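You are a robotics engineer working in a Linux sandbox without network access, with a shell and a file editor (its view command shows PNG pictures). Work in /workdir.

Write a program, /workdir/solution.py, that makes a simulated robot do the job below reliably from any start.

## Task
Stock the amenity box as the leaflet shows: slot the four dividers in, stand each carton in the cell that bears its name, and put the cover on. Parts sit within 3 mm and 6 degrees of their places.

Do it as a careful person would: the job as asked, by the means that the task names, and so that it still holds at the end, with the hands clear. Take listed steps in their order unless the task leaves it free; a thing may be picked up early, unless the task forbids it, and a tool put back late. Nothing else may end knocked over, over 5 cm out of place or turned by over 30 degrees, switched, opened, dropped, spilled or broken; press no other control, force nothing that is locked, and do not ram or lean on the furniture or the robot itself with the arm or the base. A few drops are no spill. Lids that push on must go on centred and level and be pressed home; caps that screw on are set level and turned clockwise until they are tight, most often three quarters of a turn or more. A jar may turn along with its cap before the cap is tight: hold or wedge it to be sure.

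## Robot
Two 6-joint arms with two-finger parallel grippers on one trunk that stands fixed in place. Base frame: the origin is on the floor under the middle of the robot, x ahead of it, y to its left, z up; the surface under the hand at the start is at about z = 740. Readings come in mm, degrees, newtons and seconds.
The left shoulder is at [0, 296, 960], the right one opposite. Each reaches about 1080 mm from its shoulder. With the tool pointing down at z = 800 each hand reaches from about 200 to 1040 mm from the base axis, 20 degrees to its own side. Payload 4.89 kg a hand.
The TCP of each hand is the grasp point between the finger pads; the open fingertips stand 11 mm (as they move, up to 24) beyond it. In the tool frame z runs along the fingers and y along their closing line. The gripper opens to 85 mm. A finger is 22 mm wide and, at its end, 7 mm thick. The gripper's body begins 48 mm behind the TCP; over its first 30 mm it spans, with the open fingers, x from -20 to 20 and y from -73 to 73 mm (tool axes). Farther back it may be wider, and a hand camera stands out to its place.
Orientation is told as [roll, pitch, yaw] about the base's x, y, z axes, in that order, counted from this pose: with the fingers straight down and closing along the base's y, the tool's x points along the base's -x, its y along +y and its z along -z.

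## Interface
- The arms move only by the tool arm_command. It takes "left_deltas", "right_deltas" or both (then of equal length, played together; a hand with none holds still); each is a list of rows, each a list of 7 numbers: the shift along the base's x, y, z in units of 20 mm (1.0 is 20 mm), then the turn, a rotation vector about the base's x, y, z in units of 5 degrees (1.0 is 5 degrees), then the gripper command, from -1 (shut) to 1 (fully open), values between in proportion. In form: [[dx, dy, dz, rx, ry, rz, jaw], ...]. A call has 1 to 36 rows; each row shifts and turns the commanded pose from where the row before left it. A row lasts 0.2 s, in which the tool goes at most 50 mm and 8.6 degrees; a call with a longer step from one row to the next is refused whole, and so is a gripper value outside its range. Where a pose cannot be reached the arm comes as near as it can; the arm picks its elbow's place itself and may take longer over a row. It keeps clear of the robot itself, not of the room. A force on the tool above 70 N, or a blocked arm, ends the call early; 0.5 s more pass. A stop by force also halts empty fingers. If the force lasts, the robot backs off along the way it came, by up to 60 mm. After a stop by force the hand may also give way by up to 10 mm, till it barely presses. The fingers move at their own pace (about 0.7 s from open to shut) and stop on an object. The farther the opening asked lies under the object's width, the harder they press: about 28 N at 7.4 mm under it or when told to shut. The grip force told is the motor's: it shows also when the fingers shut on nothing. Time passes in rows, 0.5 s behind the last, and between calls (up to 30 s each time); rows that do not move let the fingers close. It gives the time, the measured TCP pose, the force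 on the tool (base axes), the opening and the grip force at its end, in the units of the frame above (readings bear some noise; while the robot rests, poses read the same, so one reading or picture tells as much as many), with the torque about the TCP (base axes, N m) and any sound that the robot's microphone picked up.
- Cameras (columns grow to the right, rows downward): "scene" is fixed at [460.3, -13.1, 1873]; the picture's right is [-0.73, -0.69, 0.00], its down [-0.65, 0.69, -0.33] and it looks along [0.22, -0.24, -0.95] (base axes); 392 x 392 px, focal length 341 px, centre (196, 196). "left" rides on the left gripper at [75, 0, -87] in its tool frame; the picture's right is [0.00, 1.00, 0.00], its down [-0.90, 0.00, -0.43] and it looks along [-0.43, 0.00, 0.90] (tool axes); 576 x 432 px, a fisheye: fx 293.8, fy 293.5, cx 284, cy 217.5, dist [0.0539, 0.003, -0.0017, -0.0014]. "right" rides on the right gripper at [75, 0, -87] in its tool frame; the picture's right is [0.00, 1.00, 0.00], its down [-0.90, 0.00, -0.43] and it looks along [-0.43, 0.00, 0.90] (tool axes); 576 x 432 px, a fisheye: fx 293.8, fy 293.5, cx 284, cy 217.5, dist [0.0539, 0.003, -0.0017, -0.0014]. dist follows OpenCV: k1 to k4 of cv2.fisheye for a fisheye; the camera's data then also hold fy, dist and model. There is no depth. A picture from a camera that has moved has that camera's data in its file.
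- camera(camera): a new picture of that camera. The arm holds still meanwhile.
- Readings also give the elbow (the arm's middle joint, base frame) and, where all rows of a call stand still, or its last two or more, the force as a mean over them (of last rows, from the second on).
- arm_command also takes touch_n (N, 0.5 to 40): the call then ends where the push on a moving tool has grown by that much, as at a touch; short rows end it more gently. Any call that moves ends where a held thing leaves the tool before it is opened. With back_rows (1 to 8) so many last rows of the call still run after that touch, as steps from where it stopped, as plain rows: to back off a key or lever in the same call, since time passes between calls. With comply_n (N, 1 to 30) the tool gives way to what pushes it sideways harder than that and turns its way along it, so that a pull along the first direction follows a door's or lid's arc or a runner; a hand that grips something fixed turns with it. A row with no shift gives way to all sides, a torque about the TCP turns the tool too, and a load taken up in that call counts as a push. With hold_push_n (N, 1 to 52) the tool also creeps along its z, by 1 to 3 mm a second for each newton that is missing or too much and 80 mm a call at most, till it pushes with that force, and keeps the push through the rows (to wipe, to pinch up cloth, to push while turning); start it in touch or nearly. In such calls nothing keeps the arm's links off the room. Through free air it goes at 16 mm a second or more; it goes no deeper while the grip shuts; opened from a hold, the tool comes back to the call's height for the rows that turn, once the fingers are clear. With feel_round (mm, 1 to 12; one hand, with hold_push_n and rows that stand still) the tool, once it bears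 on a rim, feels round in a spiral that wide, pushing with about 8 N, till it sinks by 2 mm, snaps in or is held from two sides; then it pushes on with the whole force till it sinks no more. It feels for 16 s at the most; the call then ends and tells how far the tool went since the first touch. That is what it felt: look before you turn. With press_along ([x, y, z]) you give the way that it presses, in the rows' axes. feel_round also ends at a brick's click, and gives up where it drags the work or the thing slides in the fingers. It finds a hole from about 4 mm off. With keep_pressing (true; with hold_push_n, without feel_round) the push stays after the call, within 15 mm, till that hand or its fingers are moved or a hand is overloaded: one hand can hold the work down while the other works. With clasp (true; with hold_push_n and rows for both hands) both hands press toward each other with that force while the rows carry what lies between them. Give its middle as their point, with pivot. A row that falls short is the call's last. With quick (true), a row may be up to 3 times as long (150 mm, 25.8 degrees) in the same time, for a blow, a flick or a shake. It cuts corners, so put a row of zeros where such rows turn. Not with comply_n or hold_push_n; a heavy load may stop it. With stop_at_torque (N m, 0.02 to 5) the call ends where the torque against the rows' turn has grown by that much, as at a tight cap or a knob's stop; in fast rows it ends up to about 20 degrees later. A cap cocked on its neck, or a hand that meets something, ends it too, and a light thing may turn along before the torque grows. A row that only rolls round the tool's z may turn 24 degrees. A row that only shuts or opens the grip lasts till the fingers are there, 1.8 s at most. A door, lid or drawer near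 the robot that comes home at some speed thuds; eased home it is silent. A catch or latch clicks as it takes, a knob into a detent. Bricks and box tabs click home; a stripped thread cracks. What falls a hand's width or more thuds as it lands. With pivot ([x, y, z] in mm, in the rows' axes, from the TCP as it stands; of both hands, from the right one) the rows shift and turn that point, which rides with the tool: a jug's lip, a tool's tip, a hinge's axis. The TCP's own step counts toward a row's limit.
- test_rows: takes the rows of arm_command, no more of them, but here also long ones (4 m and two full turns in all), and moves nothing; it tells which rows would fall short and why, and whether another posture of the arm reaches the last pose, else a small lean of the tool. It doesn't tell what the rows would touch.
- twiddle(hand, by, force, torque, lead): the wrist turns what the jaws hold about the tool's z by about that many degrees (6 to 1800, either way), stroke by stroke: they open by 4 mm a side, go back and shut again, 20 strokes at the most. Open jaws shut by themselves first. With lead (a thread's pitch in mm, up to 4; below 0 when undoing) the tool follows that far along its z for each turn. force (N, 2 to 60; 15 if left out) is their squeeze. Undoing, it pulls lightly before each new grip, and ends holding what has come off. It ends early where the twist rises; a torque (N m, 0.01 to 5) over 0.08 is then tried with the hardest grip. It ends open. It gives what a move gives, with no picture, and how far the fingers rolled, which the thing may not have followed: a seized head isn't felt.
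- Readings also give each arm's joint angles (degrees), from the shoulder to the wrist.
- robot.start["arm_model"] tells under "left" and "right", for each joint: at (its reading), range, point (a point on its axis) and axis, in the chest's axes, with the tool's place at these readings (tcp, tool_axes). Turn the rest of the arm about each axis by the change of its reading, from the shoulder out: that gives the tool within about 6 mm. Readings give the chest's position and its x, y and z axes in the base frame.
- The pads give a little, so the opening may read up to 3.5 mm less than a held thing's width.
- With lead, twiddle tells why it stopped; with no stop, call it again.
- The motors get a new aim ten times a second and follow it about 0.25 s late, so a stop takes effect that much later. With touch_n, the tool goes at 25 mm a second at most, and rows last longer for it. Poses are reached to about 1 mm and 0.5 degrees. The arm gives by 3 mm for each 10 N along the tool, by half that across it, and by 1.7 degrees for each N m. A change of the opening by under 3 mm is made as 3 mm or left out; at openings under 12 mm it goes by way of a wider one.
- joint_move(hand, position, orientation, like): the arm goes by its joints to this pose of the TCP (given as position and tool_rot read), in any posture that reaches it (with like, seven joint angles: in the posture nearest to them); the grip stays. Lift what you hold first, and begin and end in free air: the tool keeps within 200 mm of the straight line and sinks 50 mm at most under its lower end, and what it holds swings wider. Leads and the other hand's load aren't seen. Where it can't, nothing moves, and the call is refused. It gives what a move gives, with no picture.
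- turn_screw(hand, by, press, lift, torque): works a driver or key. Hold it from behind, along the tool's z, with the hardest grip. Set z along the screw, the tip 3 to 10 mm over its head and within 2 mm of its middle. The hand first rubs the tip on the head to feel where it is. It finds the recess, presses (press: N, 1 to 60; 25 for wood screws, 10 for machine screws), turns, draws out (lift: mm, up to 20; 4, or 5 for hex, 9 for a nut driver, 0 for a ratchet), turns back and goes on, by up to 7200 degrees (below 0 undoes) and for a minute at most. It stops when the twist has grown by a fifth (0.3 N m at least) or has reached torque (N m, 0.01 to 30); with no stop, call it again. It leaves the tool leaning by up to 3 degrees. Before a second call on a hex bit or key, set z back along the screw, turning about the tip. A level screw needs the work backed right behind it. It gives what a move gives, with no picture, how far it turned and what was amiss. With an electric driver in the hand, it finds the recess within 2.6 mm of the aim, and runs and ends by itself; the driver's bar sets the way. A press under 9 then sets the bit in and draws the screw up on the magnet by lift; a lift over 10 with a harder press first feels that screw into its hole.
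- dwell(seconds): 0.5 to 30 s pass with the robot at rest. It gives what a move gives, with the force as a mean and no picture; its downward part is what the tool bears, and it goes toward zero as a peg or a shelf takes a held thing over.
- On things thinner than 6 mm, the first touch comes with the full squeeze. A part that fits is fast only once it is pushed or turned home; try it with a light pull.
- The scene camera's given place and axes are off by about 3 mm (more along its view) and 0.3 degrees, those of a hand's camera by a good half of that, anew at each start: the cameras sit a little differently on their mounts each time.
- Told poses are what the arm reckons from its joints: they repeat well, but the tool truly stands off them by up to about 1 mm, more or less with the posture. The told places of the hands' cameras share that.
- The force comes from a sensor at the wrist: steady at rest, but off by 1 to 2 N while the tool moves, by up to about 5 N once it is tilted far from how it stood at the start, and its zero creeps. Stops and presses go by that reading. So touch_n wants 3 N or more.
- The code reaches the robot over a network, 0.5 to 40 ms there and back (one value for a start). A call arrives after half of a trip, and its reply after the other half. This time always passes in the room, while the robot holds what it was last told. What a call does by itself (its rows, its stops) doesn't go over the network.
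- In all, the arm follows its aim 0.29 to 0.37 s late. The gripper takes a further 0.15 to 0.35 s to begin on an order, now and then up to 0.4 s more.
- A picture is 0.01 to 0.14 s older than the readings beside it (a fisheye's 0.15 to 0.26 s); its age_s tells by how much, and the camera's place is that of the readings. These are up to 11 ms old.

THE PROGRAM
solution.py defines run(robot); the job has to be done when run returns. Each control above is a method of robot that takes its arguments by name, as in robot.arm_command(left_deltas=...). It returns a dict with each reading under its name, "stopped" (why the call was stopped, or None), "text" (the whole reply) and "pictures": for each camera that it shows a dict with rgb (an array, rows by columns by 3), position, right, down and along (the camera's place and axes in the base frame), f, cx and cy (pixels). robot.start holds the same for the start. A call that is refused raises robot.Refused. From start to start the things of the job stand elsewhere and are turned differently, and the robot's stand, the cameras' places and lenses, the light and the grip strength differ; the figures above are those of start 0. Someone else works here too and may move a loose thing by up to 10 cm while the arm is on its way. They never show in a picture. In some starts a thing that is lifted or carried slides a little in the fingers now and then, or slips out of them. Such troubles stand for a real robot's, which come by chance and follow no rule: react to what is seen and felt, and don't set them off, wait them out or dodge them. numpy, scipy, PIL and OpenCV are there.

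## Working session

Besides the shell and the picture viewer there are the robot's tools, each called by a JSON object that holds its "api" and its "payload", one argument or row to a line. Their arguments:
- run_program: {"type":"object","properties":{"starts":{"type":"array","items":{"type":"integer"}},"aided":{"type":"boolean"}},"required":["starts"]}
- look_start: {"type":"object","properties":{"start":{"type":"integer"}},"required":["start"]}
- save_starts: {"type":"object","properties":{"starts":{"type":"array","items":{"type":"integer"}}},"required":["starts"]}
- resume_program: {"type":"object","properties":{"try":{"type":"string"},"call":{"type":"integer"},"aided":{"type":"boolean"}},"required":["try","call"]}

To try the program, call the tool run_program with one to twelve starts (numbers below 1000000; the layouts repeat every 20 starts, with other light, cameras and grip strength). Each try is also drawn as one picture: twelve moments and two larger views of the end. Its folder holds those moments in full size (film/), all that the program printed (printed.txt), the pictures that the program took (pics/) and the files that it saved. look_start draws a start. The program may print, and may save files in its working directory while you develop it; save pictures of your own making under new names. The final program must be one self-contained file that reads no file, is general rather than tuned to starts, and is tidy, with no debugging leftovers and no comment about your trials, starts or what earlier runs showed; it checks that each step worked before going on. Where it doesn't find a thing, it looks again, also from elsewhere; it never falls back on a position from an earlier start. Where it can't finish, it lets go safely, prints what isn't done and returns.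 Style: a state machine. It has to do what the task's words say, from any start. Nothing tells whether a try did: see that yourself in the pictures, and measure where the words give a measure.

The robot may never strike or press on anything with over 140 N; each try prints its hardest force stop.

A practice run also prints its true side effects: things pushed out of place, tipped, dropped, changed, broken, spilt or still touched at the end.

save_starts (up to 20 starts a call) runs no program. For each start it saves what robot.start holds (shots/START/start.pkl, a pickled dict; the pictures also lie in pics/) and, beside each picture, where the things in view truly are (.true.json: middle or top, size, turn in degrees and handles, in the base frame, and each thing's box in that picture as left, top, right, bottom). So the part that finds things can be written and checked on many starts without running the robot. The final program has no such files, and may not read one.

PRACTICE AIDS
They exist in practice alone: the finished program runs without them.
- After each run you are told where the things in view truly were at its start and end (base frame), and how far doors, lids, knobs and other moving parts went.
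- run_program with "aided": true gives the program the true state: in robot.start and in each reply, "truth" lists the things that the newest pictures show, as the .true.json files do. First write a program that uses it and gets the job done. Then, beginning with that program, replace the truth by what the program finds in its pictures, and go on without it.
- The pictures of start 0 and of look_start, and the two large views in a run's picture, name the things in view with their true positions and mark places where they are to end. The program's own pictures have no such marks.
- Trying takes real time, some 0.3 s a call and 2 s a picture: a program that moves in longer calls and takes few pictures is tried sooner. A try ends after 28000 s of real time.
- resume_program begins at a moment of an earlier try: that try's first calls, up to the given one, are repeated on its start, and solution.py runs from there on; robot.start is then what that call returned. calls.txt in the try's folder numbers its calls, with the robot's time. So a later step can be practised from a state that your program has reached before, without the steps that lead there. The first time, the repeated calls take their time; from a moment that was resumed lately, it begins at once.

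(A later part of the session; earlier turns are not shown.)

```bash
cd /workdir; cat src/a_kit.py src/b_shapes.py
```

```text
"""Stock the amenity box: four dividers, nine cartons and the cover, in the leaflet's order.

Lengths are in mm and angles in degrees; poses are 4 x 4 matrices in the base frame.
A hand's frame lies at its TCP, with z up from the fingertips, y along the closing line
and the camera on the -x side. A part's frame lies in the middle of its underside.
"""
import collections
import copy
import enum
import itertools

import cv2
import numpy as np
from scipy.spatial.transform import Rotation

# ---------------------------------------------------------------- the kit

TABLE_Z = 740.0
BASE_SIZE = (335.0, 137.0, 7.5)
WALL_OUTER = (322.2, 123.8)
WALL = 9.0
FLOOR = BASE_SIZE[2]
RIM = 29.5
RIM_CHAMFER = 2.0
ROW_PITCH = 37.0
END_COLUMN = 120.7
GROOVE_X = 86.6
GROOVE_Y = ROW_PITCH / 2
LONG_DIVIDER = (311.0, 5.0, 22.0)
SHORT_DIVIDER = (113.0, 5.0, 22.0)
LONG_CARTON = (160.0, 22.0, 34.0)
SHORT_CARTON = (55.0, 22.0, 34.0)
LONG_LABEL = (150.0, 20.0)
SHORT_LABEL = (52.0, 20.0)
COVER_SIZE = (137.0, 335.0, 40.0)
KNOB_SIZE = (22.0, 22.0, 22.0)
STAND_SIZE = (90.0, 160.0, 13.0)
STAND_SEAT = 5.0
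STAND_SLOTS = ((21.0, LONG_DIVIDER), (63.0, LONG_DIVIDER),
               (-63.0, SHORT_DIVIDER), (-21.0, SHORT_DIVIDER))
LEAFLET_WIDTH = 420.0
LEAFLET_HEIGHT = 268.0
LEAFLET_LEAN = 0.55

# name, colour of carton and label, column and row of the cell
CELLS = (("shoe sponge", "black", -1, 1), ("cotton buds", "pink", -1, 0),
         ("shower cap", "blue", -1, -1), ("comb", "white", 0, 1),
         ("dental kit", "green", 0, 0), ("dental kit", "green", 0, -1),
         ("hand cream", "red", 1, 1), ("ear plugs", "purple", 1, 0),
         ("sewing kit", "yellow", 1, -1))

# hue (direction of log R/G, log B/G against the grey table): middle, half span, least strength
HUES = {"wood": (-58, 17, 0.24), "yellow": (-82, 8, 0.40), "red": (-6, 15, 0.36),
        "pink": (17, 17, 0.20), "purple": (63, 22, 0.18), "blue": (133, 28, 0.20),
        "green": (-146, 28, 0.18)}

# ---------------------------------------------------------------- the robot

CAMERA_PLACE = np.array([-75.0, 0.0, 87.5])
CAMERA_AXES = np.array([[0.0, 1.0, 0.0], [0.9028, 0.0, 0.4301], [0.4301, 0.0, -0.9028]])
FULL_OPENING = 85.2
ROW_UNITS = np.array([20.0, 20.0, 20.0, 5.0, 5.0, 5.0])
MAX_ROWS = 36
MAX_YAW = 128.0
MAX_TILT = 54.0
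WRIST_HEIGHT = 242.0
WRIST_ASIDE = 134.0
WRIST_AHEAD = 100.0
ARM_LENGTH = 806.0

# ways round an obstacle: how far to rise above both ends, and how far to swing toward the robot
ROUTES = ((None, 0), (0, 0), (25, 0), (50, 0), (0, 80), (25, 80), (50, 160), (100, 160))

# shifts, along and across a part, that may bring it out of a tight spot
NUDGES = ((0, 12), (0, -12), (0, 25), (0, -25), (35, 0), (-35, 0), (60, 0), (-60, 0))


# ---------------------------------------------------------------- geometry

def pose(x=0.0, y=0.0, z=0.0, yaw=0.0, pitch=0.0, roll=0.0):
    matrix = np.eye(4)
    matrix[:3, :3] = Rotation.from_euler("xyz", [roll, pitch, yaw], degrees=True).as_matrix()
    matrix[:3, 3] = x, y, z
    return matrix


def inverse(matrix):
    return np.linalg.inv(matrix)


def transform(matrix, points):
    return np.asarray(points, float) @ matrix[:3, :3].T + matrix[:3, 3]


def raised(matrix, height):
    return pose(z=height) @ matrix


def at_height(matrix, z):
    return raised(matrix, z - matrix[2, 3])


def yaw_of(matrix):
    return float(np.degrees(np.arctan2(matrix[1, 0], matrix[0, 0])))


def tilt_of(matrix):
    return float(np.degrees(np.arccos(np.clip(matrix[2, 2], -1.0, 1.0))))


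def wrap(angle, period=360.0):
    return (angle + period / 2) % period - period / 2


def difference(goal, now):
    """The shift and the rotation vector (base axes) that take one pose to another."""
    turn = Rotation.from_matrix(goal[:3, :3] @ now[:3, :3].T).as_rotvec(degrees=True)
    return np.r_[goal[:3, 3] - now[:3, 3], turn]


def step_pose(step):
    """The pose that a shift and a rotation vector stand for."""
    matrix = pose(*step[:3])
    matrix[:3, :3] = Rotation.from_rotvec(step[3:], degrees=True).as_matrix()
    return matrix


def step_of(matrix):
    return difference(matrix, np.eye(4))


def angles_of(matrix):
    """Yaw, pitch and roll."""
    return Rotation.from_matrix(matrix[:3, :3]).as_euler("xyz", degrees=True)[::-1]


def levelled(matrix, z):
    return pose(matrix[0, 3], matrix[1, 3], z, yaw_of(matrix))


def slid(matrix, x, y=0.0):
    """A pose shifted level, along and across its own heading."""
    return pose(*(levelled(matrix, 0.0)[:3, :2] @ (x, y))) @ matrix


def backed(hand, distance):
    """A hand's pose drawn back: as steeply upward as the plane of its pads allows."""
    way = np.array([0.0, 0.0, 1.0]) - hand[2, 1] * hand[:3, 1]
    return pose(*(distance * way / np.linalg.norm(way))) @ hand


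def distance_of(one, other):
    return float(np.linalg.norm(one[:3, 3] - other[:3, 3]))


def between(start, goal, stride, turn):
    """Evenly spaced poses after the start, up to the goal."""
    first, last = (np.r_[matrix[:3, 3], angles_of(matrix)] for matrix in (start, goal))
    count = max(np.linalg.norm((last - first)[:3]) / stride,
                np.linalg.norm((last - first)[3:]) / turn)
    return [pose(*step) for step in np.linspace(first, last, max(1, int(np.ceil(count))) + 1)[1:]]


def ramp(value, low, high):
    return np.clip((value - low) / (high - low), 0.0, 1.0)


def block(size, x=0.0, y=0.0, z=0.0):
    """The low and the high corner of a cuboid that stands on the given point."""
    half = np.array([size[0] / 2, size[1] / 2, 0.0])
    foot = np.array([x, y, z])
    return np.array([foot - half, foot + half + [0.0, 0.0, size[2]]])


def corners(cuboid):
    return np.array(list(itertools.product(*cuboid.T)))


def bounds_of(points):
    return np.array([points.min(0), points.max(0)])


def lattice(xs, ys):
    return [(x, y) for x in xs for y in ys]


def tip_reach(width):
    """How far the fingertips stand beyond the TCP at an opening."""
    return float(np.interp(width, [0, 21, 32, 43, 64, 85], [24, 24, 23.3, 22.1, 17.9, 11]))


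def gripper_pieces(width):
    """Convex pieces (corner points, hand frame) that cover fingers, links and palm."""
    half, tip = width / 2, -tip_reach(width)
    finger = ((half, tip), (half + 8, tip), (half + 14, tip + 17), (half + 17, tip + 40),
              (half, tip + 40))
    links = ((half + 2, tip + 41), (half + 27, tip + 41), (9, 64), (9, 75), (74, 75), (74, 50))
    pieces = [corners(block((40, 80, 40), z=60))]
    for side in (-1, 1):
        for profile, depth in ((finger, 11.5), (links, 16.0)):
            pieces.append(np.array([(x, side * y, z) for x in (-depth, depth)
                                    for y, z in profile]))
    return pieces


def gripper_balls(width):
    """Balls (x, y, z, radius; hand frame) that stand for fingers, palm, camera and wrist."""
    half, tip = width / 2, -tip_reach(width)
    balls = [(0, 0, 85, 42), (*CAMERA_PLACE + (0, 0, 10), 30), (0, 0, 150, 50), (0, 0, 240, 70)]
    for side in (-1, 1):
        balls += [(x, side * (half + 4.0), tip + 4, 4.0) for x in (-7, 0, 7)]
        balls += [(x, side * (half + 5.4), tip + 11, 5.4) for x in (-6, 0, 6)]
        balls += [(x, side * (half + 7.0), tip + 22, 7.0) for x in (-5, 5)]
        balls += [(0, side * (half + 15), tip + 46, 16), (0, side * 54, 62, 20)]
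    return np.array(balls, float)


# ---------------------------------------------------------------- shapes

class Shape:
    """What a thing looks like: solid blocks, sampled edges, and a sketch for the search."""

    def __init__(self, size, colour, creases=False):
        self.size, self.colour = np.array(size), colour
        self.creases = creases      # whether edges between two lit faces are looked for
        self.blocks = []
        self.sketch = []
        self.marks = []             # (x, z) on its side faces where print or a notch shows
        self.windows = []           # level patches on it that are of another colour
        self.points = np.zeros((0, 3))
        self.along = np.zeros((0, 3))
        self.faces = np.zeros((0, 2, 3))
        self.colours = np.zeros(0, dtype=str)
        self.flat = np.zeros(0, dtype=bool)

    def add_edge(self, start, end, face, other_face, colour, flat=False):
        """An edge between two faces; of a flat patch, the other face points out of it."""
        start, end = np.array(start, float), np.array(end, float)
        length = np.linalg.norm(end - start)
        count = max(5, int(length / 2.5))
        margin = min(1.5, length / 4) / length
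        shares = np.linspace(margin, 1 - margin, count)[:, None]
        self.points = np.r_[self.points, start + shares * (end - start)]
        self.along = np.r_[self.along, np.tile((end - start) / length, (count, 1))]
        self.faces = np.r_[self.faces, np.tile([face, other_face], (count, 1, 1))]
        self.colours = np.r_[self.colours, [colour] * count]
        self.flat = np.r_[self.flat, [flat] * count]

    def add_patch(self, cuboid, colour, facing=2, high=1):
        """The outline of one face of a cuboid (its top, unless told), as a flat patch."""
        for axis, side in itertools.product({0, 1, 2} - {facing}, (0, 1)):
            ends = cuboid.copy()
            ends[:, facing], ends[:, axis] = cuboid[high, facing], cuboid[side, axis]
            self.add_edge(*ends, np.eye(3)[facing] * (2 * high - 1),
                          np.eye(3)[axis] * (2 * side - 1), colour, flat=True)

    def add_outline(self, cuboid, colour):
        """The twelve edges of a cuboid."""
        for first, second in ((2, 0), (2, 1), (1, 0)):
            for one, two in itertools.product((0, 1), (0, 1)):
                ends = cuboid.copy()
                ends[:, first], ends[:, second] = cuboid[one, first], cuboid[two, second]
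                self.add_edge(*ends, np.eye(3)[first] * (2 * one - 1),
                              np.eye(3)[second] * (2 * two - 1), colour)


def slab_sketch(size, colour, margin=7.0):
    """A cuboid from above: the colour on its top, and not around it."""
    length, width = size[0] / 2, size[1] / 2
    xs = np.linspace(-length + 4, length - 4, max(3, int(length / 12) + 2))
    ys = np.linspace(-width + 4, width - 4, max(3, int(width / 12) + 2))
    return [(colour, size[2], 1.0, lattice(xs, ys)),
            (colour, size[2], -0.6, lattice(xs, (-width - margin, width + margin))),
            (colour, size[2], -0.4, lattice((-length - margin, length + margin), ys))]


def fallen_sketch(size, colour):
    """A cuboid that may lie on something of its own colour: its edges count too."""
    length, width = size[0] / 2, size[1] / 2
    xs = np.linspace(-length + 4, length - 4, max(3, int(length / 12) + 2))
    sketch = slab_sketch(size, colour) + [
        ("edge", size[2], 0.7, lattice(xs, (-width, width))),
        ("edge", size[2], 0.2, lattice((-length, length), (-width / 2, width / 2)))]
    if colour == "wood" and width > 8.0:
        sketch.append(("edge", size[2], -0.3, lattice(xs, [0.0])))
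    return sketch


def carton_shape(size, colour):
    shape = Shape(size, colour, creases=True)
    shape.blocks = [block(size)]
    cues = {"white": "white lit", "black": "black dark"}.get(colour, colour)
    shape.add_outline(block(np.subtract(size, (0.4, 0.4, 0.0))), cues)
    shape.marks = lattice(np.arange(-22.0, 23.0), np.arange(19.0, 27.0))
    ring = np.array(size[:2]) / 2 + 18.0
    shape.sketch = slab_sketch(size, colour) + [
        ("table", 0.0, 0.3, lattice((-ring[0], 0, ring[0]), (-ring[1], ring[1]))
         + lattice((-ring[0], ring[0]), [0]))]
    return shape


def divider_shape(size):
    shape = Shape(size, "wood")
    shape.blocks = [block(size)]
    x, y, z = size[0] / 2, size[1] / 2, size[2]
    cues = "wood lit"
    for side in (-1, 1):
        shape.add_edge((-x, side * y, z), (x, side * y, z), (0, 0, 1), (0, side, 0), cues, True)
        shape.add_patch(block(size), cues, facing=1, high=max(side, 0))
        for level, face in ((0.0, (0, 0, -1)), (z, (0, 0, 1))):
            shape.add_edge((side * x, -y, level), (side * x, y, level), face, (side, 0, 0), cues)
    notch, low = (GROOVE_X, 13.0) if size == LONG_DIVIDER else (GROOVE_Y, 2.0)
    xs = notch + np.arange(-6.0, 7.0)
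    shape.marks = lattice(np.r_[-xs, xs], low + np.arange(8.0))
    return shape


def gripper_shape(width):
    """A whole hand, with its camera and wrist, as something to keep clear of."""
    shape = Shape((40.0, 146.0, 100.0), "black")
    shape.blocks = [bounds_of(piece) for piece in gripper_pieces(width)]
    shape.blocks += [block((90, 90, 200), z=100), block((60, 60, 60), *CAMERA_PLACE - (0, 0, 20))]
    return shape


def fingertips_shape():
    """The edges of the fully open fingers that stand out in the hand's own picture."""
    shape = Shape((22.0, 100.0, 36.0), "black")
    tip = -tip_reach(FULL_OPENING)
    for side in (-1, 1):
        y, inward = side * FULL_OPENING / 2, (0, -side, 0)
        shape.add_edge((-8.8, y, tip), (-8.8, y + side * 6, tip), (-1, 0, 0), (0, 0, -1), "black")
        shape.add_edge((-8, y, tip), (8, y, tip), inward, (0, 0, -1), "black")
        shape.add_edge((11, y, tip + 3), (11, y, tip + 33), inward, (1, 0, 0), "black")
    return shape


def box_shape(dividers=()):
    """The box, with the dividers (size and seat) that stand in it."""
    shape = Shape((*BASE_SIZE[:2], RIM), "wood")
    shape.blocks = [block(BASE_SIZE)]
    for bevel, top in ((0.0, RIM - RIM_CHAMFER), (RIM_CHAMFER, RIM)):
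        length, width = np.subtract(WALL_OUTER, 2 * bevel)
        wall, height = WALL - bevel, top - FLOOR
        for side in (-1, 1):
            shape.blocks += [block((length, wall, height), y=side * (width - wall) / 2, z=FLOOR),
                             block((wall, width, height), x=side * (length - wall) / 2, z=FLOOR)]
    shape.add_outline(block(BASE_SIZE), "wood")
    shape.add_outline(block((*WALL_OUTER, RIM - RIM_CHAMFER - FLOOR), z=FLOOR), "wood")
    for _, colour, column, row in CELLS:
        label = block((*(SHORT_LABEL if column else LONG_LABEL), 0.0),
                      column * END_COLUMN, row * ROW_PITCH, FLOOR)
        shape.add_patch(label, f"{colour} plain")
        shape.windows.append(label + [[2.0, 2.0, 0.0], [-2.0, -2.0, 0.0]])
    for size, seat in dividers:
        shape.add_patch(bounds_of(transform(seat, block(size))), "lit")
    return shape


def box_sketch(stocked):
    """The box from above, with cartons in the cells whose numbers are given."""
    rim = (lattice(np.linspace(-150, 150, 9), (-57, 57)) + lattice((-156, 156), (-35, 0, 35)))
    around = (lattice(np.linspace(-150, 150, 7), (-82, 82)) + lattice((-182, 182), (-35, 0, 35)))
    sketch = [("wood", RIM, 0.4, rim), ("wood", FLOOR, -0.3, around)]
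    for number, (_, colour, column, row) in enumerate(CELLS):
        xs = column * END_COLUMN + np.array((-15, 0, 15) if column else (-65, -45, 45, 65))
        height = FLOOR + (SHORT_CARTON[2] if number in stocked else 0.0)
        sketch.append((colour, height, 0.6 / len(CELLS),
                       lattice(xs, row * ROW_PITCH + np.array((-5, 5)))))
    return sketch


def cover_shape():
    shape = Shape(COVER_SIZE, "wood", creases=True)
    shape.blocks = [block(COVER_SIZE), block(KNOB_SIZE, z=COVER_SIZE[2])]
    shape.add_outline(block(COVER_SIZE), "wood")
    shape.sketch = slab_sketch(COVER_SIZE, "wood", margin=9.0)
    shape.sketch[0] = ("wood", COVER_SIZE[2], 1.0,
                       lattice(np.linspace(-63, 63, 7), np.linspace(-162, 162, 10)))
    return shape


def stand_shape():
    shape = Shape(STAND_SIZE, "wood")
    shape.blocks = [block(STAND_SIZE)]
    shape.add_outline(block(STAND_SIZE), "wood")
    return shape


def stand_sketch(slots):
    """The stand from above, with dividers in the slots whose numbers are given."""
    top = STAND_SEAT + LONG_DIVIDER[2]
    sketch = [("wood", STAND_SIZE[2], 0.6, lattice((-39, 0, 39), np.linspace(-74, 74, 7))),
              ("wood", STAND_SIZE[2], -0.5, lattice((-30, 0, 30), (-92, 92))),
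              ("wood", STAND_SIZE[2], -0.5, lattice((-54, 54), (-42, 0, 42)))]
    xs = np.r_[np.linspace(-150, -65, 5), np.linspace(65, 150, 5)]
    ys = [y for number, (y, size) in enumerate(STAND_SLOTS)
          if number in slots and size == LONG_DIVIDER]
    sketch.append(("wood", top - 5, 0.4, lattice(xs, ys)) if ys
                  else ("wood", STAND_SIZE[2], 0.4, lattice((-39, 39), (-74, -42, 0, 42, 74))))
    return sketch


def leaflet_shape():
    """The leaflet's frame lies in the middle of its lower edge; it leans back along +x."""
    shape = Shape((LEAFLET_HEIGHT * LEAFLET_LEAN, LEAFLET_WIDTH, LEAFLET_HEIGHT), "paper")
    half = LEAFLET_WIDTH / 2
    for z in np.arange(0.0, LEAFLET_HEIGHT, 30.0):
        front = z * LEAFLET_LEAN
        shape.blocks.append(np.array([[front, -half, z], [210.0, half, z + 30.0]]))
    ys = np.linspace(-half + 6, half - 6, 12)
    shape.sketch = [("paper", 9.0, 0.4, lattice([6.0], ys)),
                    ("paper", 3.0, -0.5, lattice([-9.0], ys))]
    for z in (30.0, 70.0, 110.0):
        x = [z * LEAFLET_LEAN]
        shape.sketch += [("paper", z, 0.2, lattice(x, (-half + 5, -70, 70, half - 5))),
                         ("paper", z, -0.17, lattice(x, (-half - 12, half + 12)))]
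    return shape
```

```bash
cd /workdir; cat src/c_see.py
```

```text
# ---------------------------------------------------------------- pictures

TWEAK = 0.01
TWEAKS = [step_pose(TWEAK * axis) for axis in np.eye(6)]
LIFTS = (0.0, 13.0, 28.0, 41.0)
LEANS = ((0.0, 0.0), (30.0, 0.0), (-30.0, 0.0), (0.0, 30.0), (0.0, -30.0))


def sample(image, pixels):
    """Values of an image at (column, row) places of any array shape."""
    flat = pixels.reshape(-1, 2).astype(np.float32)
    padded = np.resize(flat, (len(flat) // 512 + 1, 512, 2))
    values = cv2.remap(image, padded, None, cv2.INTER_LINEAR, borderMode=cv2.BORDER_CONSTANT)
    values = values.reshape(-1, *image.shape[2:])[:len(flat)]
    return values.reshape(pixels.shape[:-1] + image.shape[2:])


def hidden(eye, points, things):
    """Which of the points lie behind a block of these things, seen from the eye."""
    result = np.zeros(len(points), dtype=bool)
    for shape, where in things:
        way = (points - eye) @ where[:3, :3]
        way = np.where(np.abs(way) < 1e-9, 1e-9, way).T
        bounds = np.reshape(shape.blocks, (-1, 2, 3)) + [[0.3], [-0.3]]
        bounds -= (eye - where[:3, 3]) @ where[:3, :3]
        shares = bounds[..., None] / way
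        enter, leave = shares.min(1).max(1), shares.max(1).min(1)
        result |= ((enter < leave) & (enter < 1.0) & (leave > 0.0)).any(0)
    return result


class View:
    """A hand camera's picture, with its lens and its colours set against the grey table."""

    def __init__(self, picture, width, grey=None, mount=np.zeros(3)):
        self.axes = np.array([picture["right"], picture["down"], picture["along"]], float)
        self.focal = np.array([picture["f"], picture.get("fy", picture["f"])])
        self.centre = np.array([picture["cx"], picture["cy"]])
        self.dist = picture.get("dist", np.zeros(4))
        self.hand = np.eye(4)
        self.hand[:3, :3] = Rotation.from_matrix(self.axes.T @ CAMERA_AXES).as_matrix()
        self.hand[:3, 3] = picture["position"] - self.hand[:3, :3] @ CAMERA_PLACE
        self.eye = transform(self.hand, CAMERA_PLACE + mount)
        self.image = cv2.GaussianBlur(picture["rgb"].astype(np.float32), (0, 0), 0.7)
        self.free = self._free_pixels(width)
        logs = np.log(self.image + 4.0)
        self.grey = self._table_grey(logs, grey)
        logs -= self.grey
        self.level = logs[..., 1]
        self.tint = logs[..., 0] - self.level, logs[..., 2] - self.level
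        self._evidence = {}

    def project(self, points):
        local = (np.asarray(points, float) - self.eye) @ self.axes.T
        radius = np.hypot(local[..., 0], local[..., 1]) + 1e-9
        angle = np.minimum(np.arctan2(radius, local[..., 2]), 1.6)
        bent = angle * np.polyval(np.r_[self.dist[::-1], 1.0], angle * angle)
        return self.centre + self.focal * local[..., :2] * (bent / radius)[..., None]

    def _free_pixels(self, width):
        """1 where the picture shows the room, 0 where it shows the gripper or the lens's rim."""
        rows, columns = self.image.shape[:2]
        free = np.zeros((rows, columns), np.uint8)
        cv2.circle(free, tuple(int(c) for c in self.centre), int(1.12 * self.focal[0]), 1, -1)
        free[:3], free[-3:], free[:, :3], free[:, -3:] = 0, 0, 0, 0
        for piece in gripper_pieces(width):
            outline = self.project(transform(self.hand, piece))
            cv2.fillConvexPoly(free, cv2.convexHull(np.round(outline).astype(np.int32)), 0)
        free[int(self.centre[1] + 0.6 * self.focal[1]):] = 0
        return free.astype(np.float32)

    def _table_grey(self, logs, earlier):
        """The table's log colour; the camera's earlier value serves where little of it shows."""
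        xs, ys = np.meshgrid(np.arange(450.0, 1000.0, 5.0), np.arange(-600.0, 600.0, 5.0))
        pixels = self.project(np.stack([xs, ys, np.full_like(xs, TABLE_Z)], -1)).reshape(-1, 2)
        values = sample(logs, pixels)[sample(self.free, pixels) > 0.99]
        cast = np.zeros(3) if earlier is None else earlier - earlier[1]
        tints = values - values[:, 1:2] - cast
        values = values[np.abs(tints).max(1, initial=0.0) < (0.3 if earlier is None else 0.12)]
        if len(values) >= 200:
            return np.median(values, axis=0)
        return np.median(logs.reshape(-1, 3), axis=0) if earlier is None else earlier

    def evidence(self, colour):
        """How well each pixel agrees with a colour, from 0 to 1."""
        if colour not in self._evidence:
            self._evidence[colour] = self._weigh(colour).astype(np.float32)
        return self._evidence[colour]

    def _weigh(self, colour):
        strength = np.hypot(*self.tint)
        if colour == "lit":
            return 2.5 * (self.level + self.tint[0])
        if colour == "dark":
            return -2.5 * self.level
        if colour == "edge":
            logs = np.log(self.image + 4.0)
            slopes = [cv2.Sobel(logs, -1, *order, scale=0.125) for order in ((1, 0), (0, 1))]
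            steep = np.sqrt(np.sum(np.square(slopes), axis=(0, 3)))
            return cv2.dilate(ramp(steep, 0.03, 0.1), np.ones((3, 3)))
        if colour == "plain":
            return 1.0 - self.evidence("wood")
        if colour == "paper":
            return cv2.dilate(ramp(strength, 0.25, 0.15) * ramp(self.level, 0.05, 0.25),
                              np.ones((3, 3)))
        if colour == "white":
            return ramp(strength, 0.28, 0.16) * ramp(self.level, 0.08, 0.36)
        if colour == "black":
            return ramp(strength, 0.28, 0.16) * ramp(self.level, -0.3, -0.62)
        if colour == "table":
            return ramp(strength, 0.16, 0.09) * ramp(np.abs(self.level + 0.15), 0.62, 0.45)
        middle, span, least = HUES[colour]
        off = np.abs(wrap(np.degrees(np.arctan2(self.tint[1], self.tint[0])) - middle))
        return ramp(off, span + 3.0, span - 3.0) * ramp(strength, 0.6 * least, 1.3 * least)


def mark_visible(mask, view, points, things, radius, value):
    for pixel in view.project(points[~hidden(view.eye, points, things)]):
        cv2.circle(mask, (round(pixel[0]), round(pixel[1])), radius, value, -1)


def unscreened(view, screens, edges_only):
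    """1 where a picture is not taken up by known things' own colour, or by their edges."""
    free = np.ones_like(view.free)
    for shape, where in screens:
        if edges_only:
            wire = Shape(shape.size, shape.colour)
            for cuboid in shape.blocks:
                wire.add_outline(cuboid, shape.colour)
            mark_visible(free, view, transform(where, np.r_[wire.points, shape.points]), screens, 2, 0)
            continue
        points = np.concatenate([corners(cuboid) for cuboid in shape.blocks])
        outline = np.round(view.project(transform(where, points))).astype(np.int32)
        cv2.fillConvexPoly(free, cv2.convexHull(outline), 0.0)
        for low, high in shape.windows:
            xs, ys = (np.arange(low[k], high[k], 2.0) for k in (0, 1))
            points = [(x, y, low[2]) for x, y in lattice(xs, ys)]
            mark_visible(free, view, transform(where, points), screens, 1, 1)
    return free * view.free


class Plan:
    """The table seen from above, blended from several views, without the things that are known."""

    def __init__(self, views, screens=()):
        self.views, self.screens = views, screens
        self._free = {}

    def free(self, edges_only):
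        if edges_only not in self._free:
            self._free[edges_only] = [unscreened(view, self.screens, edges_only)
                                      for view in self.views]
        return self._free[edges_only]

    def novelty(self, shape, where):
        """The share of a shape's edges that the known things do not account for."""
        shares = [sample(free, edges_in_view(view, shape, where, self.screens)[1])
                  for view, free in zip(self.views, self.free(True))]
        return float(np.concatenate(shares).mean())

    def evidence(self, colour, z, xs, ys):
        """The evidence for a colour at the points of a grid on a level plane."""
        grid = np.stack([*np.meshgrid(xs, ys, indexing="ij"), np.full((len(xs), len(ys)), z)], -1)
        total, weights = np.zeros(grid.shape[:2]), np.full(grid.shape[:2], 1e-9)
        for view, free in zip(self.views, self.free(colour == "edge")):
            pixels = view.project(grid)
            weight = sample(free, pixels) * (300.0 / np.linalg.norm(grid - view.eye, axis=-1)) ** 4
            unprinted = cv2.morphologyEx(view.evidence(colour), cv2.MORPH_CLOSE, np.ones((5, 5)))
            total += weight * sample(unprinted, pixels)
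            weights += weight
        return (total / weights).astype(np.float32)

    def scan(self, sketch, area, cell, yaws, barred):
        """Try a sketch at every place of a grid and every yaw; gives the best score and pose."""
        pad = int(max(np.hypot(*point) for *_, points in sketch for point in points) / cell) + 2
        xs, ys = (low + cell * np.arange(-pad, int((high - low) / cell) + 1 + pad)
                  for low, high in area)
        maps = {key: self.evidence(*key, xs, ys) for key in {part[:2] for part in sketch}}
        xs, ys = xs[pad:-pad], ys[pad:-pad]
        penalty = np.zeros((len(xs), len(ys)), np.float32)
        for spot, radius in barred:
            penalty[np.hypot(xs[:, None] - spot[0], ys[None, :] - spot[1]) < radius] = -2.0
        best = (-np.inf, None)
        for yaw in yaws:
            turn, score = pose(yaw=yaw)[:2, :2], penalty.copy()
            for colour, z, weight, points in sketch:
                part = np.zeros_like(score)
                for i, j in np.round(np.array(points) @ turn.T / cell).astype(int) + pad:
                    part += maps[colour, z][i:i + len(xs), j:j + len(ys)]
                score += part * (weight / len(points))
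            i, j = np.unravel_index(score.argmax(), score.shape)
            if score[i, j] > best[0]:
                best = (float(score[i, j]), pose(xs[i], ys[j], TABLE_Z, yaw))
        return best

    def seek(self, sketch, area, yaws, barred=(), lift=0.0):
        """The score (about 1 at best) and the pose of a sketch's best match within an area."""
        sketch = [(colour, TABLE_Z + lift + z, *rest) for colour, z, *rest in sketch]
        _, rough = self.scan(sketch, area, 4.0, yaws, barred)
        yaws = yaw_of(rough) + np.arange(-6.0, 6.1, 1.0)
        score, found = self.scan(sketch, around(rough, 8.0), 1.0, yaws, barred)
        return score, raised(found, lift)


def around(where, radius):
    return [(middle - radius, middle + radius) for middle in where[:2, 3]]


class Fit:
    """A fitted pose, the share of the edges in view that bear it out, and its spread."""

    def __init__(self, where, support=0.0, count=0, spread=np.full(6, np.inf)):
        self.pose, self.support, self.count, self.spread = where, support, count, spread
        self.merit = support * count

    def sound(self, least, spread=np.inf):
        return self.support >= least and self.count >= 20 and self.spread[:2].max() <= spread


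def edges_in_view(view, shape, where, others):
    """The shape's edge points that the view shows, with their outward normals in the picture."""
    points, turn = transform(where, shape.points), where[:3, :3]
    faces = shape.faces @ turn.T
    sight = view.eye - points
    facing = np.einsum("nij,nj->ni", faces, sight / np.linalg.norm(sight, axis=1)[:, None])
    crease = (facing > 0).all(1) & ~shape.flat
    upper = faces[:, 0, 2] >= faces[:, 1, 2]
    first = shape.flat | np.where(crease, upper, facing[:, 0] > 0)
    outward = np.where(first[:, None], faces[:, 1], faces[:, 0])
    seen = np.where(shape.flat, (facing[:, 0] > 0.1) & (faces[:, 0, 2] > 0.5), (facing > 0).any(1))
    seen &= ~crease | (shape.creases & (facing.min(1) > 0.12) & (faces[:, :, 2].max(1) > 0.7))
    pixels = view.project(points)
    tangent = view.project(points + shape.along @ turn.T) - pixels
    normal = tangent[:, ::-1] * [1, -1] / (np.linalg.norm(tangent, axis=1)[:, None] + 1e-9)
    normal *= np.sign(np.sum(normal * (view.project(points + outward) - pixels), 1))[:, None]
    for offset in (-2.5, 2.5):
        seen &= sample(view.free, pixels + offset * normal) > 0.99
    seen[seen] = ~hidden(view.eye, points[seen], [(shape, where), *others])
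    for offset in (-1.2, 1.2):
        beside, flat = points + offset * outward, seen & shape.flat
        seen[flat] = ~hidden(view.eye, beside[flat], [(shape, where)])
        seen[seen] = ~hidden(view.eye, beside[seen], others)
    alike = [(other, at) for other, at in [(shape, where), *others] if other.colour == shape.colour]
    outline = seen & ~crease & ~shape.flat
    seen[outline] = ~hidden(view.eye, (points - 0.8 * sight)[outline], alike)
    colours = np.where(crease, "lit", shape.colours)
    return shape.points[seen], pixels[seen], normal[seen], colours[seen]


def match_edges(view, pixels, normals, colours, reach):
    """The strongest step out of each point's colour along its normal: offset and strength."""
    offsets = np.arange(-reach - 2.5, reach + 2.51, 0.5)
    lines = pixels[:, None] + offsets[None, :, None] * normals[:, None]
    profile = sample(view.image, lines) / np.exp(view.grey[1])
    contrast = np.linalg.norm(profile[:, 6:-4] - profile[:, 4:-6], axis=-1)
    drop = np.zeros_like(contrast)
    for colour in set(colours):
        cues = np.array([sample(view.evidence(cue), lines[colours == colour])
                         for cue in colour.split()])
        drop[colours == colour] = (cues[..., :-10] - cues[..., 10:]).max(0)
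    offsets = offsets[5:-5]
    peak = np.zeros(contrast.shape, dtype=bool)
    peak[:, 1:-1] = (contrast[:, 1:-1] >= contrast[:, :-2]) & (contrast[:, 1:-1] > contrast[:, 2:])
    peak &= sample(view.free, lines[:, 5:-5]) > 0.99
    merit = np.sqrt(contrast) * ramp(drop, 0.05, 0.5) * peak
    best = np.clip((merit * (1 - 0.4 * (offsets / reach) ** 2)).argmax(1), 1, len(offsets) - 2)
    rows = np.arange(len(best))
    before, middle, after = (contrast[rows, best + k] for k in (-1, 0, 1))
    fine = 0.25 * (before - after) / np.minimum(before - 2 * middle + after, -1e-6)
    return offsets[best] + np.clip(fine, -0.3, 0.3), ramp(merit[rows, best], 0.08, 0.3)


def fit_edges(views, shape, guess, leeway, others=(), reaches=(8, 5, 3, 2, 2)):
    """Fit a shape's edges to the views; leeway is how far each of six level axes may be off."""
    frame = start = levelled(guess, guess[2, 3])
    attitude, stiffness = inverse(start) @ guess, np.diag(1.0 / np.square(leeway))
    result = Fit(guess)
    for reach in reaches:
        misses, slopes, weights, creases = [], [], [], []
        for view in views:
            points, pixels, normals, colours = edges_in_view(view, shape, frame @ attitude, others)
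            if len(points) < 5:
                continue
            miss, weight = match_edges(view, pixels, normals, colours, reach)
            moved = [view.project(transform(frame @ tweak @ attitude, points)) for tweak in TWEAKS]
            slopes.append(np.sum((np.array(moved) - pixels) * normals, -1).T / TWEAK)
            misses.append(miss)
            weights.append(weight)
            creases.append(colours == "lit")
        if not misses:
            return Fit(guess)
        misses, slopes, weights, creases = map(np.concatenate, (misses, slopes, weights, creases))
        drift, step = step_of(inverse(start) @ frame), np.zeros(6)
        for scale in np.geomspace(reach, max(0.5, reach / 6), 6):
            trust = weights / (1 + ((misses - slopes @ step) / scale) ** 2) ** 2
            normal = slopes.T @ (trust[:, None] * slopes) + stiffness
            step = np.linalg.solve(normal, slopes.T @ (trust * misses) - stiffness @ drift)
        frame = frame @ step_pose(step)
        agree = ((np.abs(misses - slopes @ step) < 1.0) & (weights > 0.2))[~creases]
        result = Fit(frame @ attitude, agree.sum() / max(1, len(agree)), int(agree.sum()),
                     np.sqrt(np.diag(np.linalg.inv(normal))))
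    return result


def fit_nearby(views, shape, guess, leeway, others, shifts):
    """The best fit from several starts, shifted along and across the shape."""
    best = Fit(guess)
    for shift in shifts:
        fit = fit_edges(views, shape, slid(guess, *shift), leeway, others)
        if fit.merit > 1.05 * best.merit:
            best = fit
        if best.sound(0.85, spread=0.6):
            break
    return best


def fit_fallen(views, shape, guess, others):
    """Fit a thing in any posture; from above, an upright slat does not show how it leans."""
    roll = 0.5 if shape.size[1] < 8.0 and tilt_of(guess) < 20.0 else 20.0
    return fit_edges(views, shape, guess, (10, 10, 10, roll, 10, 10), others, (12, 8, 5, 3, 2, 2))


def fallen_guesses(plan, shape, area):
    """Rough poses of a thing that stands, lies or leans, on the table or on top of others."""
    length, width, height = shape.size
    postures = [(shape.size, 0.0)] + [((length, height, width), 90.0)] * bool(shape.marks)
    yaws = np.arange(0.0, 180.0, min(5.0, 600.0 / shape.size.max()))
    for (size, roll), lift in itertools.product(postures, LIFTS):
        barred = []
        for _ in range(2):
            _, where = plan.seek(fallen_sketch(size, shape.colour), area, yaws, barred, lift)
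            barred.append((where[:2, 3], 20.0))
            for lean, pitch in LEANS:
                pitch *= min(1.0, 60.0 / length)
                yield (where @ pose(z=size[2] / 2, pitch=pitch, roll=roll + lean)
                       @ pose(z=-height / 2))


def right_way_up(views, shape, where):
    """Of a pose and the same turned over, the one that the marks on the thing's side bear out."""
    over = where @ pose(z=shape.size[2], roll=180.0)
    if tilt_of(where) < 35.0 or tilt_of(over) < 35.0:
        return min(where, over, key=tilt_of)

    def shades(view, candidate):
        face = np.sign(candidate[2, 1]) * shape.size[1] / 2
        pixels = view.project(transform(candidate, [(x, face, z) for x, z in shape.marks]))
        return np.log(sample(view.image, pixels) + 4.0), sample(view.free, pixels).min()

    lead = 0.0
    for view in views:
        (one, free), (other, free_too) = shades(view, where), shades(view, over)
        lead += free * free_too * (one.std(0).sum() - other.std(0).sum())
    return where if lead > 0 else over
```

```bash
cd /workdir; cat src/d_arm.py src/e_plan.py
```

```text
# ---------------------------------------------------------------- the arms

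class Arm:
    """One arm with its gripper and its camera."""

    def __init__(self, robot, side):
        self.robot, self.side = robot, side
        self.sign = 1.0 if side == "left" else -1.0
        self.shoulder = (np.array(robot.start["chest position"], float)
                         + robot.start["arm_model"][side]["point"][0])
        self.opening = FULL_OPENING
        self.mount = np.zeros(3)
        self.grey = None
        self._read(robot.start)
        self.aim = self.pose

    def _read(self, reply):
        self.pose = pose(*reply[f"{self.side}_position"], *reply[f"{self.side}_tool_rot"][::-1])
        self.force = np.array(reply[f"{self.side}_wrist_force"])
        self.torque = np.array(reply[f"{self.side}_ft_torque"])
        self.width = reply[f"{self.side}_width"]
        self.grip = reply[f"{self.side}_gripper_force"]

    def _play(self, steps, **options):
        """Send steps as rows; gives the reason for a stop, or None."""
        jaw = float(np.clip(2 * self.opening / FULL_OPENING - 1, -1, 1))
        rows = [[*(step / ROW_UNITS).tolist(), jaw] for step in steps]
        for first in range(0, len(rows), MAX_ROWS):
            deltas = {f"{self.side}_deltas": rows[first:first + MAX_ROWS]}
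            reply = self.robot.arm_command(**deltas, **options)
            self._read(reply)
            if reply["stopped"]:
                return reply["stopped"]
        return None

    def move(self, *goals, stride=30.0, rest=0, **options):
        """Go through the poses. Rows shift the commanded pose, so that one is kept track of."""
        path = [self.aim]
        for goal in goals:
            path += between(path[-1], goal, stride, turn=0.21 * stride)
        steps = [difference(after, before) for before, after in zip(path, path[1:])]
        stopped = self._play(steps + [np.zeros(6)] * rest, **options)
        self.aim = path[-1]
        if stopped:
            line = steps[-1][:3] / (np.linalg.norm(steps[-1][:3]) + 1e-9)
            self.aim = pose(*(line * (line @ difference(self.pose, self.aim)[:3]))) @ self.aim
        miss = difference(self.pose, self.aim)
        if np.linalg.norm(miss[:3]) > 2.5 or np.linalg.norm(miss[3:]) > 1.5:
            self.aim = self.pose
        else:
            self.aim = pose(*(0.15 * miss[:3])) @ self.aim
        return stopped

    def rise(self, height, **options):
        return self.move(raised(self.aim, height), **options)

    def back_off(self, distance, **options):
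        return self.move(backed(self.aim, distance), stride=8.0, **options)

    def feel(self, goal, force=5.0, stride=2.0):
        """Go slowly to the goal, or until the hand touches something."""
        return self.move(goal, stride=stride, touch_n=force)

    def set_opening(self, opening):
        self.opening = opening
        self._play([np.zeros(6)] * 4)

    def trim(self, goal, slack):
        """Step aside and back until the hand is at the goal, within a slack in x, y and yaw."""
        for attempt in range(6):
            if abs(yaw_of(goal) - yaw_of(self.pose)) < slack[2] * (1.0 + 0.1 * attempt):
                break
            self.move(goal @ pose(yaw=(0.8 + 0.13 * attempt) * (-1) ** attempt), goal)
        for attempt in range(6):
            miss = difference(self.pose, goal)[:3]
            shares = (miss @ levelled(goal, 0.0)[:3, :2]) / slack[:2]
            if np.linalg.norm(shares) < 1.0 + 0.1 * attempt:
                break
            self.aim = pose(*(0.2 * miss)) @ self.aim
            self.move(slid(goal, 1.8 * np.cos(1.75 * attempt), 1.8 * np.sin(1.75 * attempt)), goal)

    def look(self):
        picture = self.robot.camera(camera=self.side)["pictures"][self.side]
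        view = View(picture, self.width, self.grey, self.mount)
        self.grey = view.grey
        return view

    def calibrate(self, views):
        """Find how the camera sits on its mount from where it shows the open fingertips."""
        fits = []
        for view in views:
            free, view.free = view.free, np.ones_like(view.free)
            fit = fit_edges([view], fingertips_shape(), view.hand, (4, 4, 4, 0.01, 0.01, 0.01),
                            reaches=(12, 8, 4, 2, 2))
            fits.append((fit.support, (inverse(view.hand) @ fit.pose)[:3, 3]))
            view.free = free
        support, offset = max(fits, key=lambda entry: entry[0])
        if support > 0.8:
            self.mount = self.mount - offset
            for view in views:
                view.eye = transform(view.hand, CAMERA_PLACE + self.mount)

    def overreach(self, hand):
        """By how much the arm is too short for a pose (below zero where it reaches)."""
        wrist = transform(hand, (0, 0, WRIST_HEIGHT)) - self.shoulder
        radius = max(np.hypot(*wrist[:2]), WRIST_ASIDE + 1.0)
        heading = np.arctan2(wrist[1], wrist[0]) + self.sign * np.arcsin(WRIST_ASIDE / radius)
        across = np.array([-np.sin(heading), np.cos(heading), 0.0])
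        ahead = np.cross(across, hand[:3, 2])
        end = wrist - WRIST_AHEAD * ahead / np.linalg.norm(ahead)
        return float(np.linalg.norm(end - (end @ across) * across)) - ARM_LENGTH

    def parking(self):
        return pose(420.0, self.sign * 500.0, TABLE_Z + 280.0)


# ---------------------------------------------------------------- things and plans

class Place:
    """A pose (None while unknown) that follows what carries it."""

    def __init__(self, carrier=None, local=None):
        self.carrier, self.local = carrier, local

    @property
    def known(self):
        return self.local is not None and getattr(self.carrier, "known", True)

    @property
    def pose(self):
        return self.local if self.carrier is None else self.carrier.pose @ self.local

    def put(self, where, carrier=None):
        self.carrier = carrier
        self.local = where if carrier is None else inverse(carrier.pose) @ where

    def offset(self, where):
        """How far a part at a pose is from here: along, across, up, in yaw and in tilt."""
        local = inverse(self.pose) @ where
        return np.abs([*local[:3, 3], wrap(yaw_of(local), 180.0), tilt_of(local)])


class Thing(Place):
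    """A thing on the table."""

    def __init__(self, name, shape):
        super().__init__()
        self.name, self.shape = name, shape


class Part(Thing):
    """A thing that goes into the box, and the way it is handled."""

    offsets = (0.0,)        # places to grip from its top, along the hand's x from its middle
    side_offsets = ()       # places to grip it where it lies on its side
    pitches = (0.0, 8.0, -8.0, 16.0, -16.0, 24.0, -24.0, 32.0, -32.0)
    leans = (0.0,)          # rolls of the hand against it, for more reach
    bites = (10.0, 6.0)     # how far the fingertips reach below its top
    margins = (7.0, 2.5)    # gap at each finger on the way down
    pinch = FULL_OPENING    # how far under its width the fingers are sent
    hover = RIM + 20.0      # height of its underside over the table while it is carried
    drop = 2.5              # it is let go once it is this near to its seat
    lead = 0.0              # shift along the hand's x that shows it and the box best
    play = None             # how far it may be off in the hand, along and about x, y, z
    slack = None            # how closely the hand is lined up over the seat: x, y, yaw
    tolerance = (3.0, 3.0)  # how far from its seat it may be seen, along and across

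    def __init__(self, name, shape, seat):
        super().__init__(name, shape)
        self.seat = seat            # where it belongs
        self.show = seat.local      # over where in the box it is measured
        self.home = Place()         # where it stood at first
        self.watch = None           # the arm that checked it, and from where
        self.seated = self.doubted = False
        self.tries = 0

    def in_place(self):
        """Whether it is at its seat; a part that has been set right before may be a bit more off."""
        offset = self.seat.offset(self.pose)
        share = np.linalg.norm(offset[:2] / self.tolerance)
        return share < (1.3 if self.tries > 2 else 1.0) and (offset[2:] < (2.5, 4.0, 4.0)).all()


class Divider(Part):
    hover = RIM + 30.0
    play = (6.0, 0.7, 1.0, 0.1, 0.2, 0.5)
    tolerance = (40.0, 3.0)

    def __init__(self, name, size, seat, home):
        super().__init__(name, divider_shape(size), seat)
        self.home, self.carrier, self.local = home, home.carrier, home.local
        self.show = seat.local.copy()
        self.slack = (0.6, 0.3, 34.0 / size[0])
        middles = np.subtract(WALL_OUTER, WALL + RIM_CHAMFER) / 2
        if size == LONG_DIVIDER:
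            self.offsets, self.side_offsets = (-70.0,), (0.0, 25.0, -25.0, 115.0, -115.0)
            self.lead, self.tilt = -22.0, 3.5
            self.show[1, 3] = 0.0
            self.walls = [pose(0.0, side * middles[1], RIM) for side in (-1, 1)]
        else:
            self.side_offsets = (-42.0, 42.0)
            self.lead, self.tilt = -33.0, 6.0
            self.show[0, 3] *= 0.65
            self.walls = [pose(side * middles[0], 0.0, RIM, 90.0) for side in (-1, 1)]


class Carton(Part):
    leans = (0.0, 6.0, -6.0, 12.0, -12.0, 18.0, -18.0)
    pinch = 4.0
    drop = 6.0
    play = (6.0, 1.0, 2.0, 0.3, 3.0, 1.0)
    slack = (0.6, 0.6, 1.0)
    tolerance = (2.1, 2.1)

    def __init__(self, box, name, colour, column, row):
        size = SHORT_CARTON if column else LONG_CARTON
        seat = Place(box, pose(column * END_COLUMN, row * ROW_PITCH, FLOOR))
        super().__init__(f"{name} carton", carton_shape(size, colour), seat)
        step = 8.0 if column else 20.0
        self.offsets = (0.0, step, -step, 2 * step, -2 * step)
        self.side_offsets = (-19.0, 19.0) if column else (-25.0, 25.0, -45.0, 45.0)


class Cover(Part):
    pitches = (0.0,)
    bites = (16.0,)
    margins = (10.0,)
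    hover = RIM + 24.0
    lead = 35.0
    play = (4.0, 0.5, 3.0, 0.2, 2.0, 3.0)
    slack = (0.6, 0.3, 0.1)

    def __init__(self, box):
        super().__init__("cover", cover_shape(), Place(box, pose(z=FLOOR, yaw=90.0)))


Way = collections.namedtuple("Way", "arm offset pitch lean bite margin flip turn")


class Grasp:
    """A way to take a part, by its top (face 0) or by one of its sides (face -90 or 90)."""

    def __init__(self, part, face, way):
        self.part, self.face, self.way = part, face, way
        held = part.shape.blocks[-1]
        _, self.width, thickness = np.ptp(held, axis=0)[[0, 2, 1] if face else [0, 1, 2]]
        self.opening = self.width + 2 * way.margin
        self.squeeze = max(0.0, self.width - part.pinch)
        self.thin = thickness < way.bite
        depth = min(way.bite, thickness - 1.0) - 7.0 * abs(np.sin(np.radians(way.pitch)))
        self.tips = (pose(*held.mean(0), roll=face) @ pose(yaw=way.flip)
                     @ pose(way.offset, 0.0, thickness / 2 - depth, pitch=way.pitch))
        self.hand = self.tips @ pose(z=tip_reach(self.width))

    def taking(self):
        """The hand's pose for gripping the part where it is now; at a thin one, the tips level."""
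        tips = self.part.pose @ self.tips
        lean = -angles_of(tips)[2] if self.thin else self.way.lean
        return tips @ pose(roll=lean) @ pose(z=tip_reach(self.width))

    def holds(self):
        arm = self.way.arm
        return arm.grip > 3.0 and arm.width > max(2.0, self.squeeze + 1.0)

    def shut(self):
        """Shut the fingers; tells whether they have the part, and opens them if not."""
        arm = self.way.arm
        arm.set_opening(self.squeeze)
        if self.holds() and abs(arm.width - self.width) < 3.5:
            self.part.carrier, self.part.local = arm, inverse(self.hand)
            return True
        arm.set_opening(self.opening)
        return False


def solids(things):
    return [(thing.shape, thing.pose) for thing in things]


def part_balls(shape, held=np.eye(4), sag=0.0):
    """Points (as balls) along the level edges of a part, which may sag where it is held."""
    low, high = shape.blocks[0]
    xs, ys = (np.linspace(low[k], high[k], int((high[k] - low[k]) / 15) + 2) for k in (0, 1))
    outline = lattice(xs, ys[[0, -1]]) + lattice(xs[[0, -1]], ys)
    points = transform(held, [(x, y, z) for x, y in outline for z in (low[2], high[2])])
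    points[:, 2] -= sag * np.abs(points[:, 0])
    return np.c_[points, np.zeros(len(points))]


def clearance(balls, hands, obstacles):
    """The least gap between balls that ride on the hand, at these poses, and the obstacles."""
    centres = np.concatenate([transform(hand, balls[:, :3]) for hand in hands])
    radii = np.tile(balls[:, 3], len(hands))
    least = (centres[:, 2] - radii).min() - TABLE_Z
    for shape, where in obstacles:
        local = transform(inverse(where), centres)
        for low, high in shape.blocks:
            outside = np.maximum(low - local, local - high)
            gaps = np.linalg.norm(np.maximum(outside, 0), axis=1) + np.minimum(outside.max(1), 0)
            least = min(least, (gaps - radii).min())
    return float(least)


def ways_to_take(arms, part, faces):
    """All ways to take a part, with their effort, the easiest first."""
    ways = []
    for face in faces:
        offsets = part.side_offsets if face else part.offsets
        for way in itertools.starmap(Way, itertools.product(
                arms, offsets, part.pitches, part.leans, part.bites, part.margins,
                (0.0, 180.0), (0.0,) if face else (0.0, 180.0))):
            effort = (0.3 * abs(face) + 12.0 * arms.index(way.arm) + abs(way.pitch)
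                      + 1.5 * abs(way.lean) + 0.25 * (abs(way.offset) - abs(offsets[0]))
                      + 2.0 * (part.bites[0] - way.bite + part.margins[0] - way.margin))
            ways.append((effort, face, way))
    return sorted(ways, key=lambda entry: entry[0])


def plan_grasp(arms, part, obstacles, faces=(0.0, 90.0, -90.0)):
    """The best grasp that is clear and in reach both where the part is and at its seat."""
    faces = [face for face in faces if tilt_of(part.pose @ pose(roll=face)) < MAX_TILT]
    best, least = None, np.inf
    for cost, face, way in ways_to_take(arms, part, faces):
        if cost >= least:
            break
        grasp = Grasp(part, face, way)
        taking = grasp.taking()
        hands = [taking] if face else [taking, part.seat.pose @ pose(yaw=way.turn) @ grasp.hand]
        yaws = np.array([yaw_of(hand) for hand in hands])
        cost += 0.03 * np.abs(yaws).sum() + 0.01 * np.ptp(yaws) + 0.2 * tilt_of(taking)
        if (cost >= least or np.abs(yaws).max() > MAX_YAW or tilt_of(taking) > MAX_TILT
                or max(way.arm.overreach(raised(hand, 45.0)) for hand in hands) > 0):
            continue
        path = [backed(taking, distance) for distance in (3.0 * grasp.thin, 15.0, 40.0)]
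        gap = clearance(gripper_balls(grasp.opening), path, obstacles)
        cost += 5.0 * max(0.0, (2.5 if grasp.thin else 4.0) - gap)
        if gap > 0.0 and cost < least:
            best, least = grasp, cost
    return best


def plan_nudge(arms, part, obstacles):
    """An arm, its pose on a part and a shift that brings the part to where it can be taken."""
    start, outline = part.pose, part_balls(part.shape)
    face = min((0.0, 90.0, -90.0), key=lambda face: tilt_of(start @ pose(roll=face)))
    touching = min(0.0, clearance(outline, [start], obstacles))
    trial = copy.copy(part)
    for along, across in NUDGES:
        trial.put(slid(start, along, across))
        shift = trial.pose @ inverse(start)
        if (across and not face
                or clearance(outline, between(start, trial.pose, 5.0, 5.0), obstacles) < touching - 1.5):
            continue
        for arm, pitch, flip in itertools.product(arms, (0.0, 16.0, -16.0), (0.0, 180.0)):
            hand = Grasp(part, face, Way(arm, 0.0, pitch, 0.0, 0.0, 0.0, flip, 0.0)).taking()
            ends = [hand, shift @ hand]
            if (abs(yaw_of(hand)) < MAX_YAW and max(map(arm.overreach, ends)) < -10.0
                    and clearance(gripper_balls(0.0), ends, obstacles) > 1.0):
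                if plan_grasp(arms, trial, obstacles) is not None:
                    return arm, hand, shift
                break
    return None


def plan_route(start, goal, balls, obstacles):
    """Poses that lead to the goal: straight if that is clear, else over or round the obstacles."""
    ends = [clearance(balls, [end], obstacles) for end in (start, goal)]
    best, widest = None, -np.inf
    for rise, detour in ROUTES:
        route = [goal]
        if rise is not None:
            z = max(start[2, 3], goal[2, 3]) + rise
            route = [at_height(start, z), at_height(goal, z), goal]
            if detour:
                legs = between(route[0], route[1], 5.0, 2.0)
                route.insert(1, pose(x=-detour) @ legs[len(legs) // 2])
        level = [start, goal] if rise is None else route[:-1]
        path = [step for leg in zip(level, level[1:]) for step in between(*leg, 12.0, 4.0)]
        gap = clearance(balls, [level[0], *path], obstacles)
        if gap >= (min(12.0, *ends) - 0.5 if rise is None else 10.0):
            return route
        if gap > widest:
            best, widest = route, gap
    return best
```

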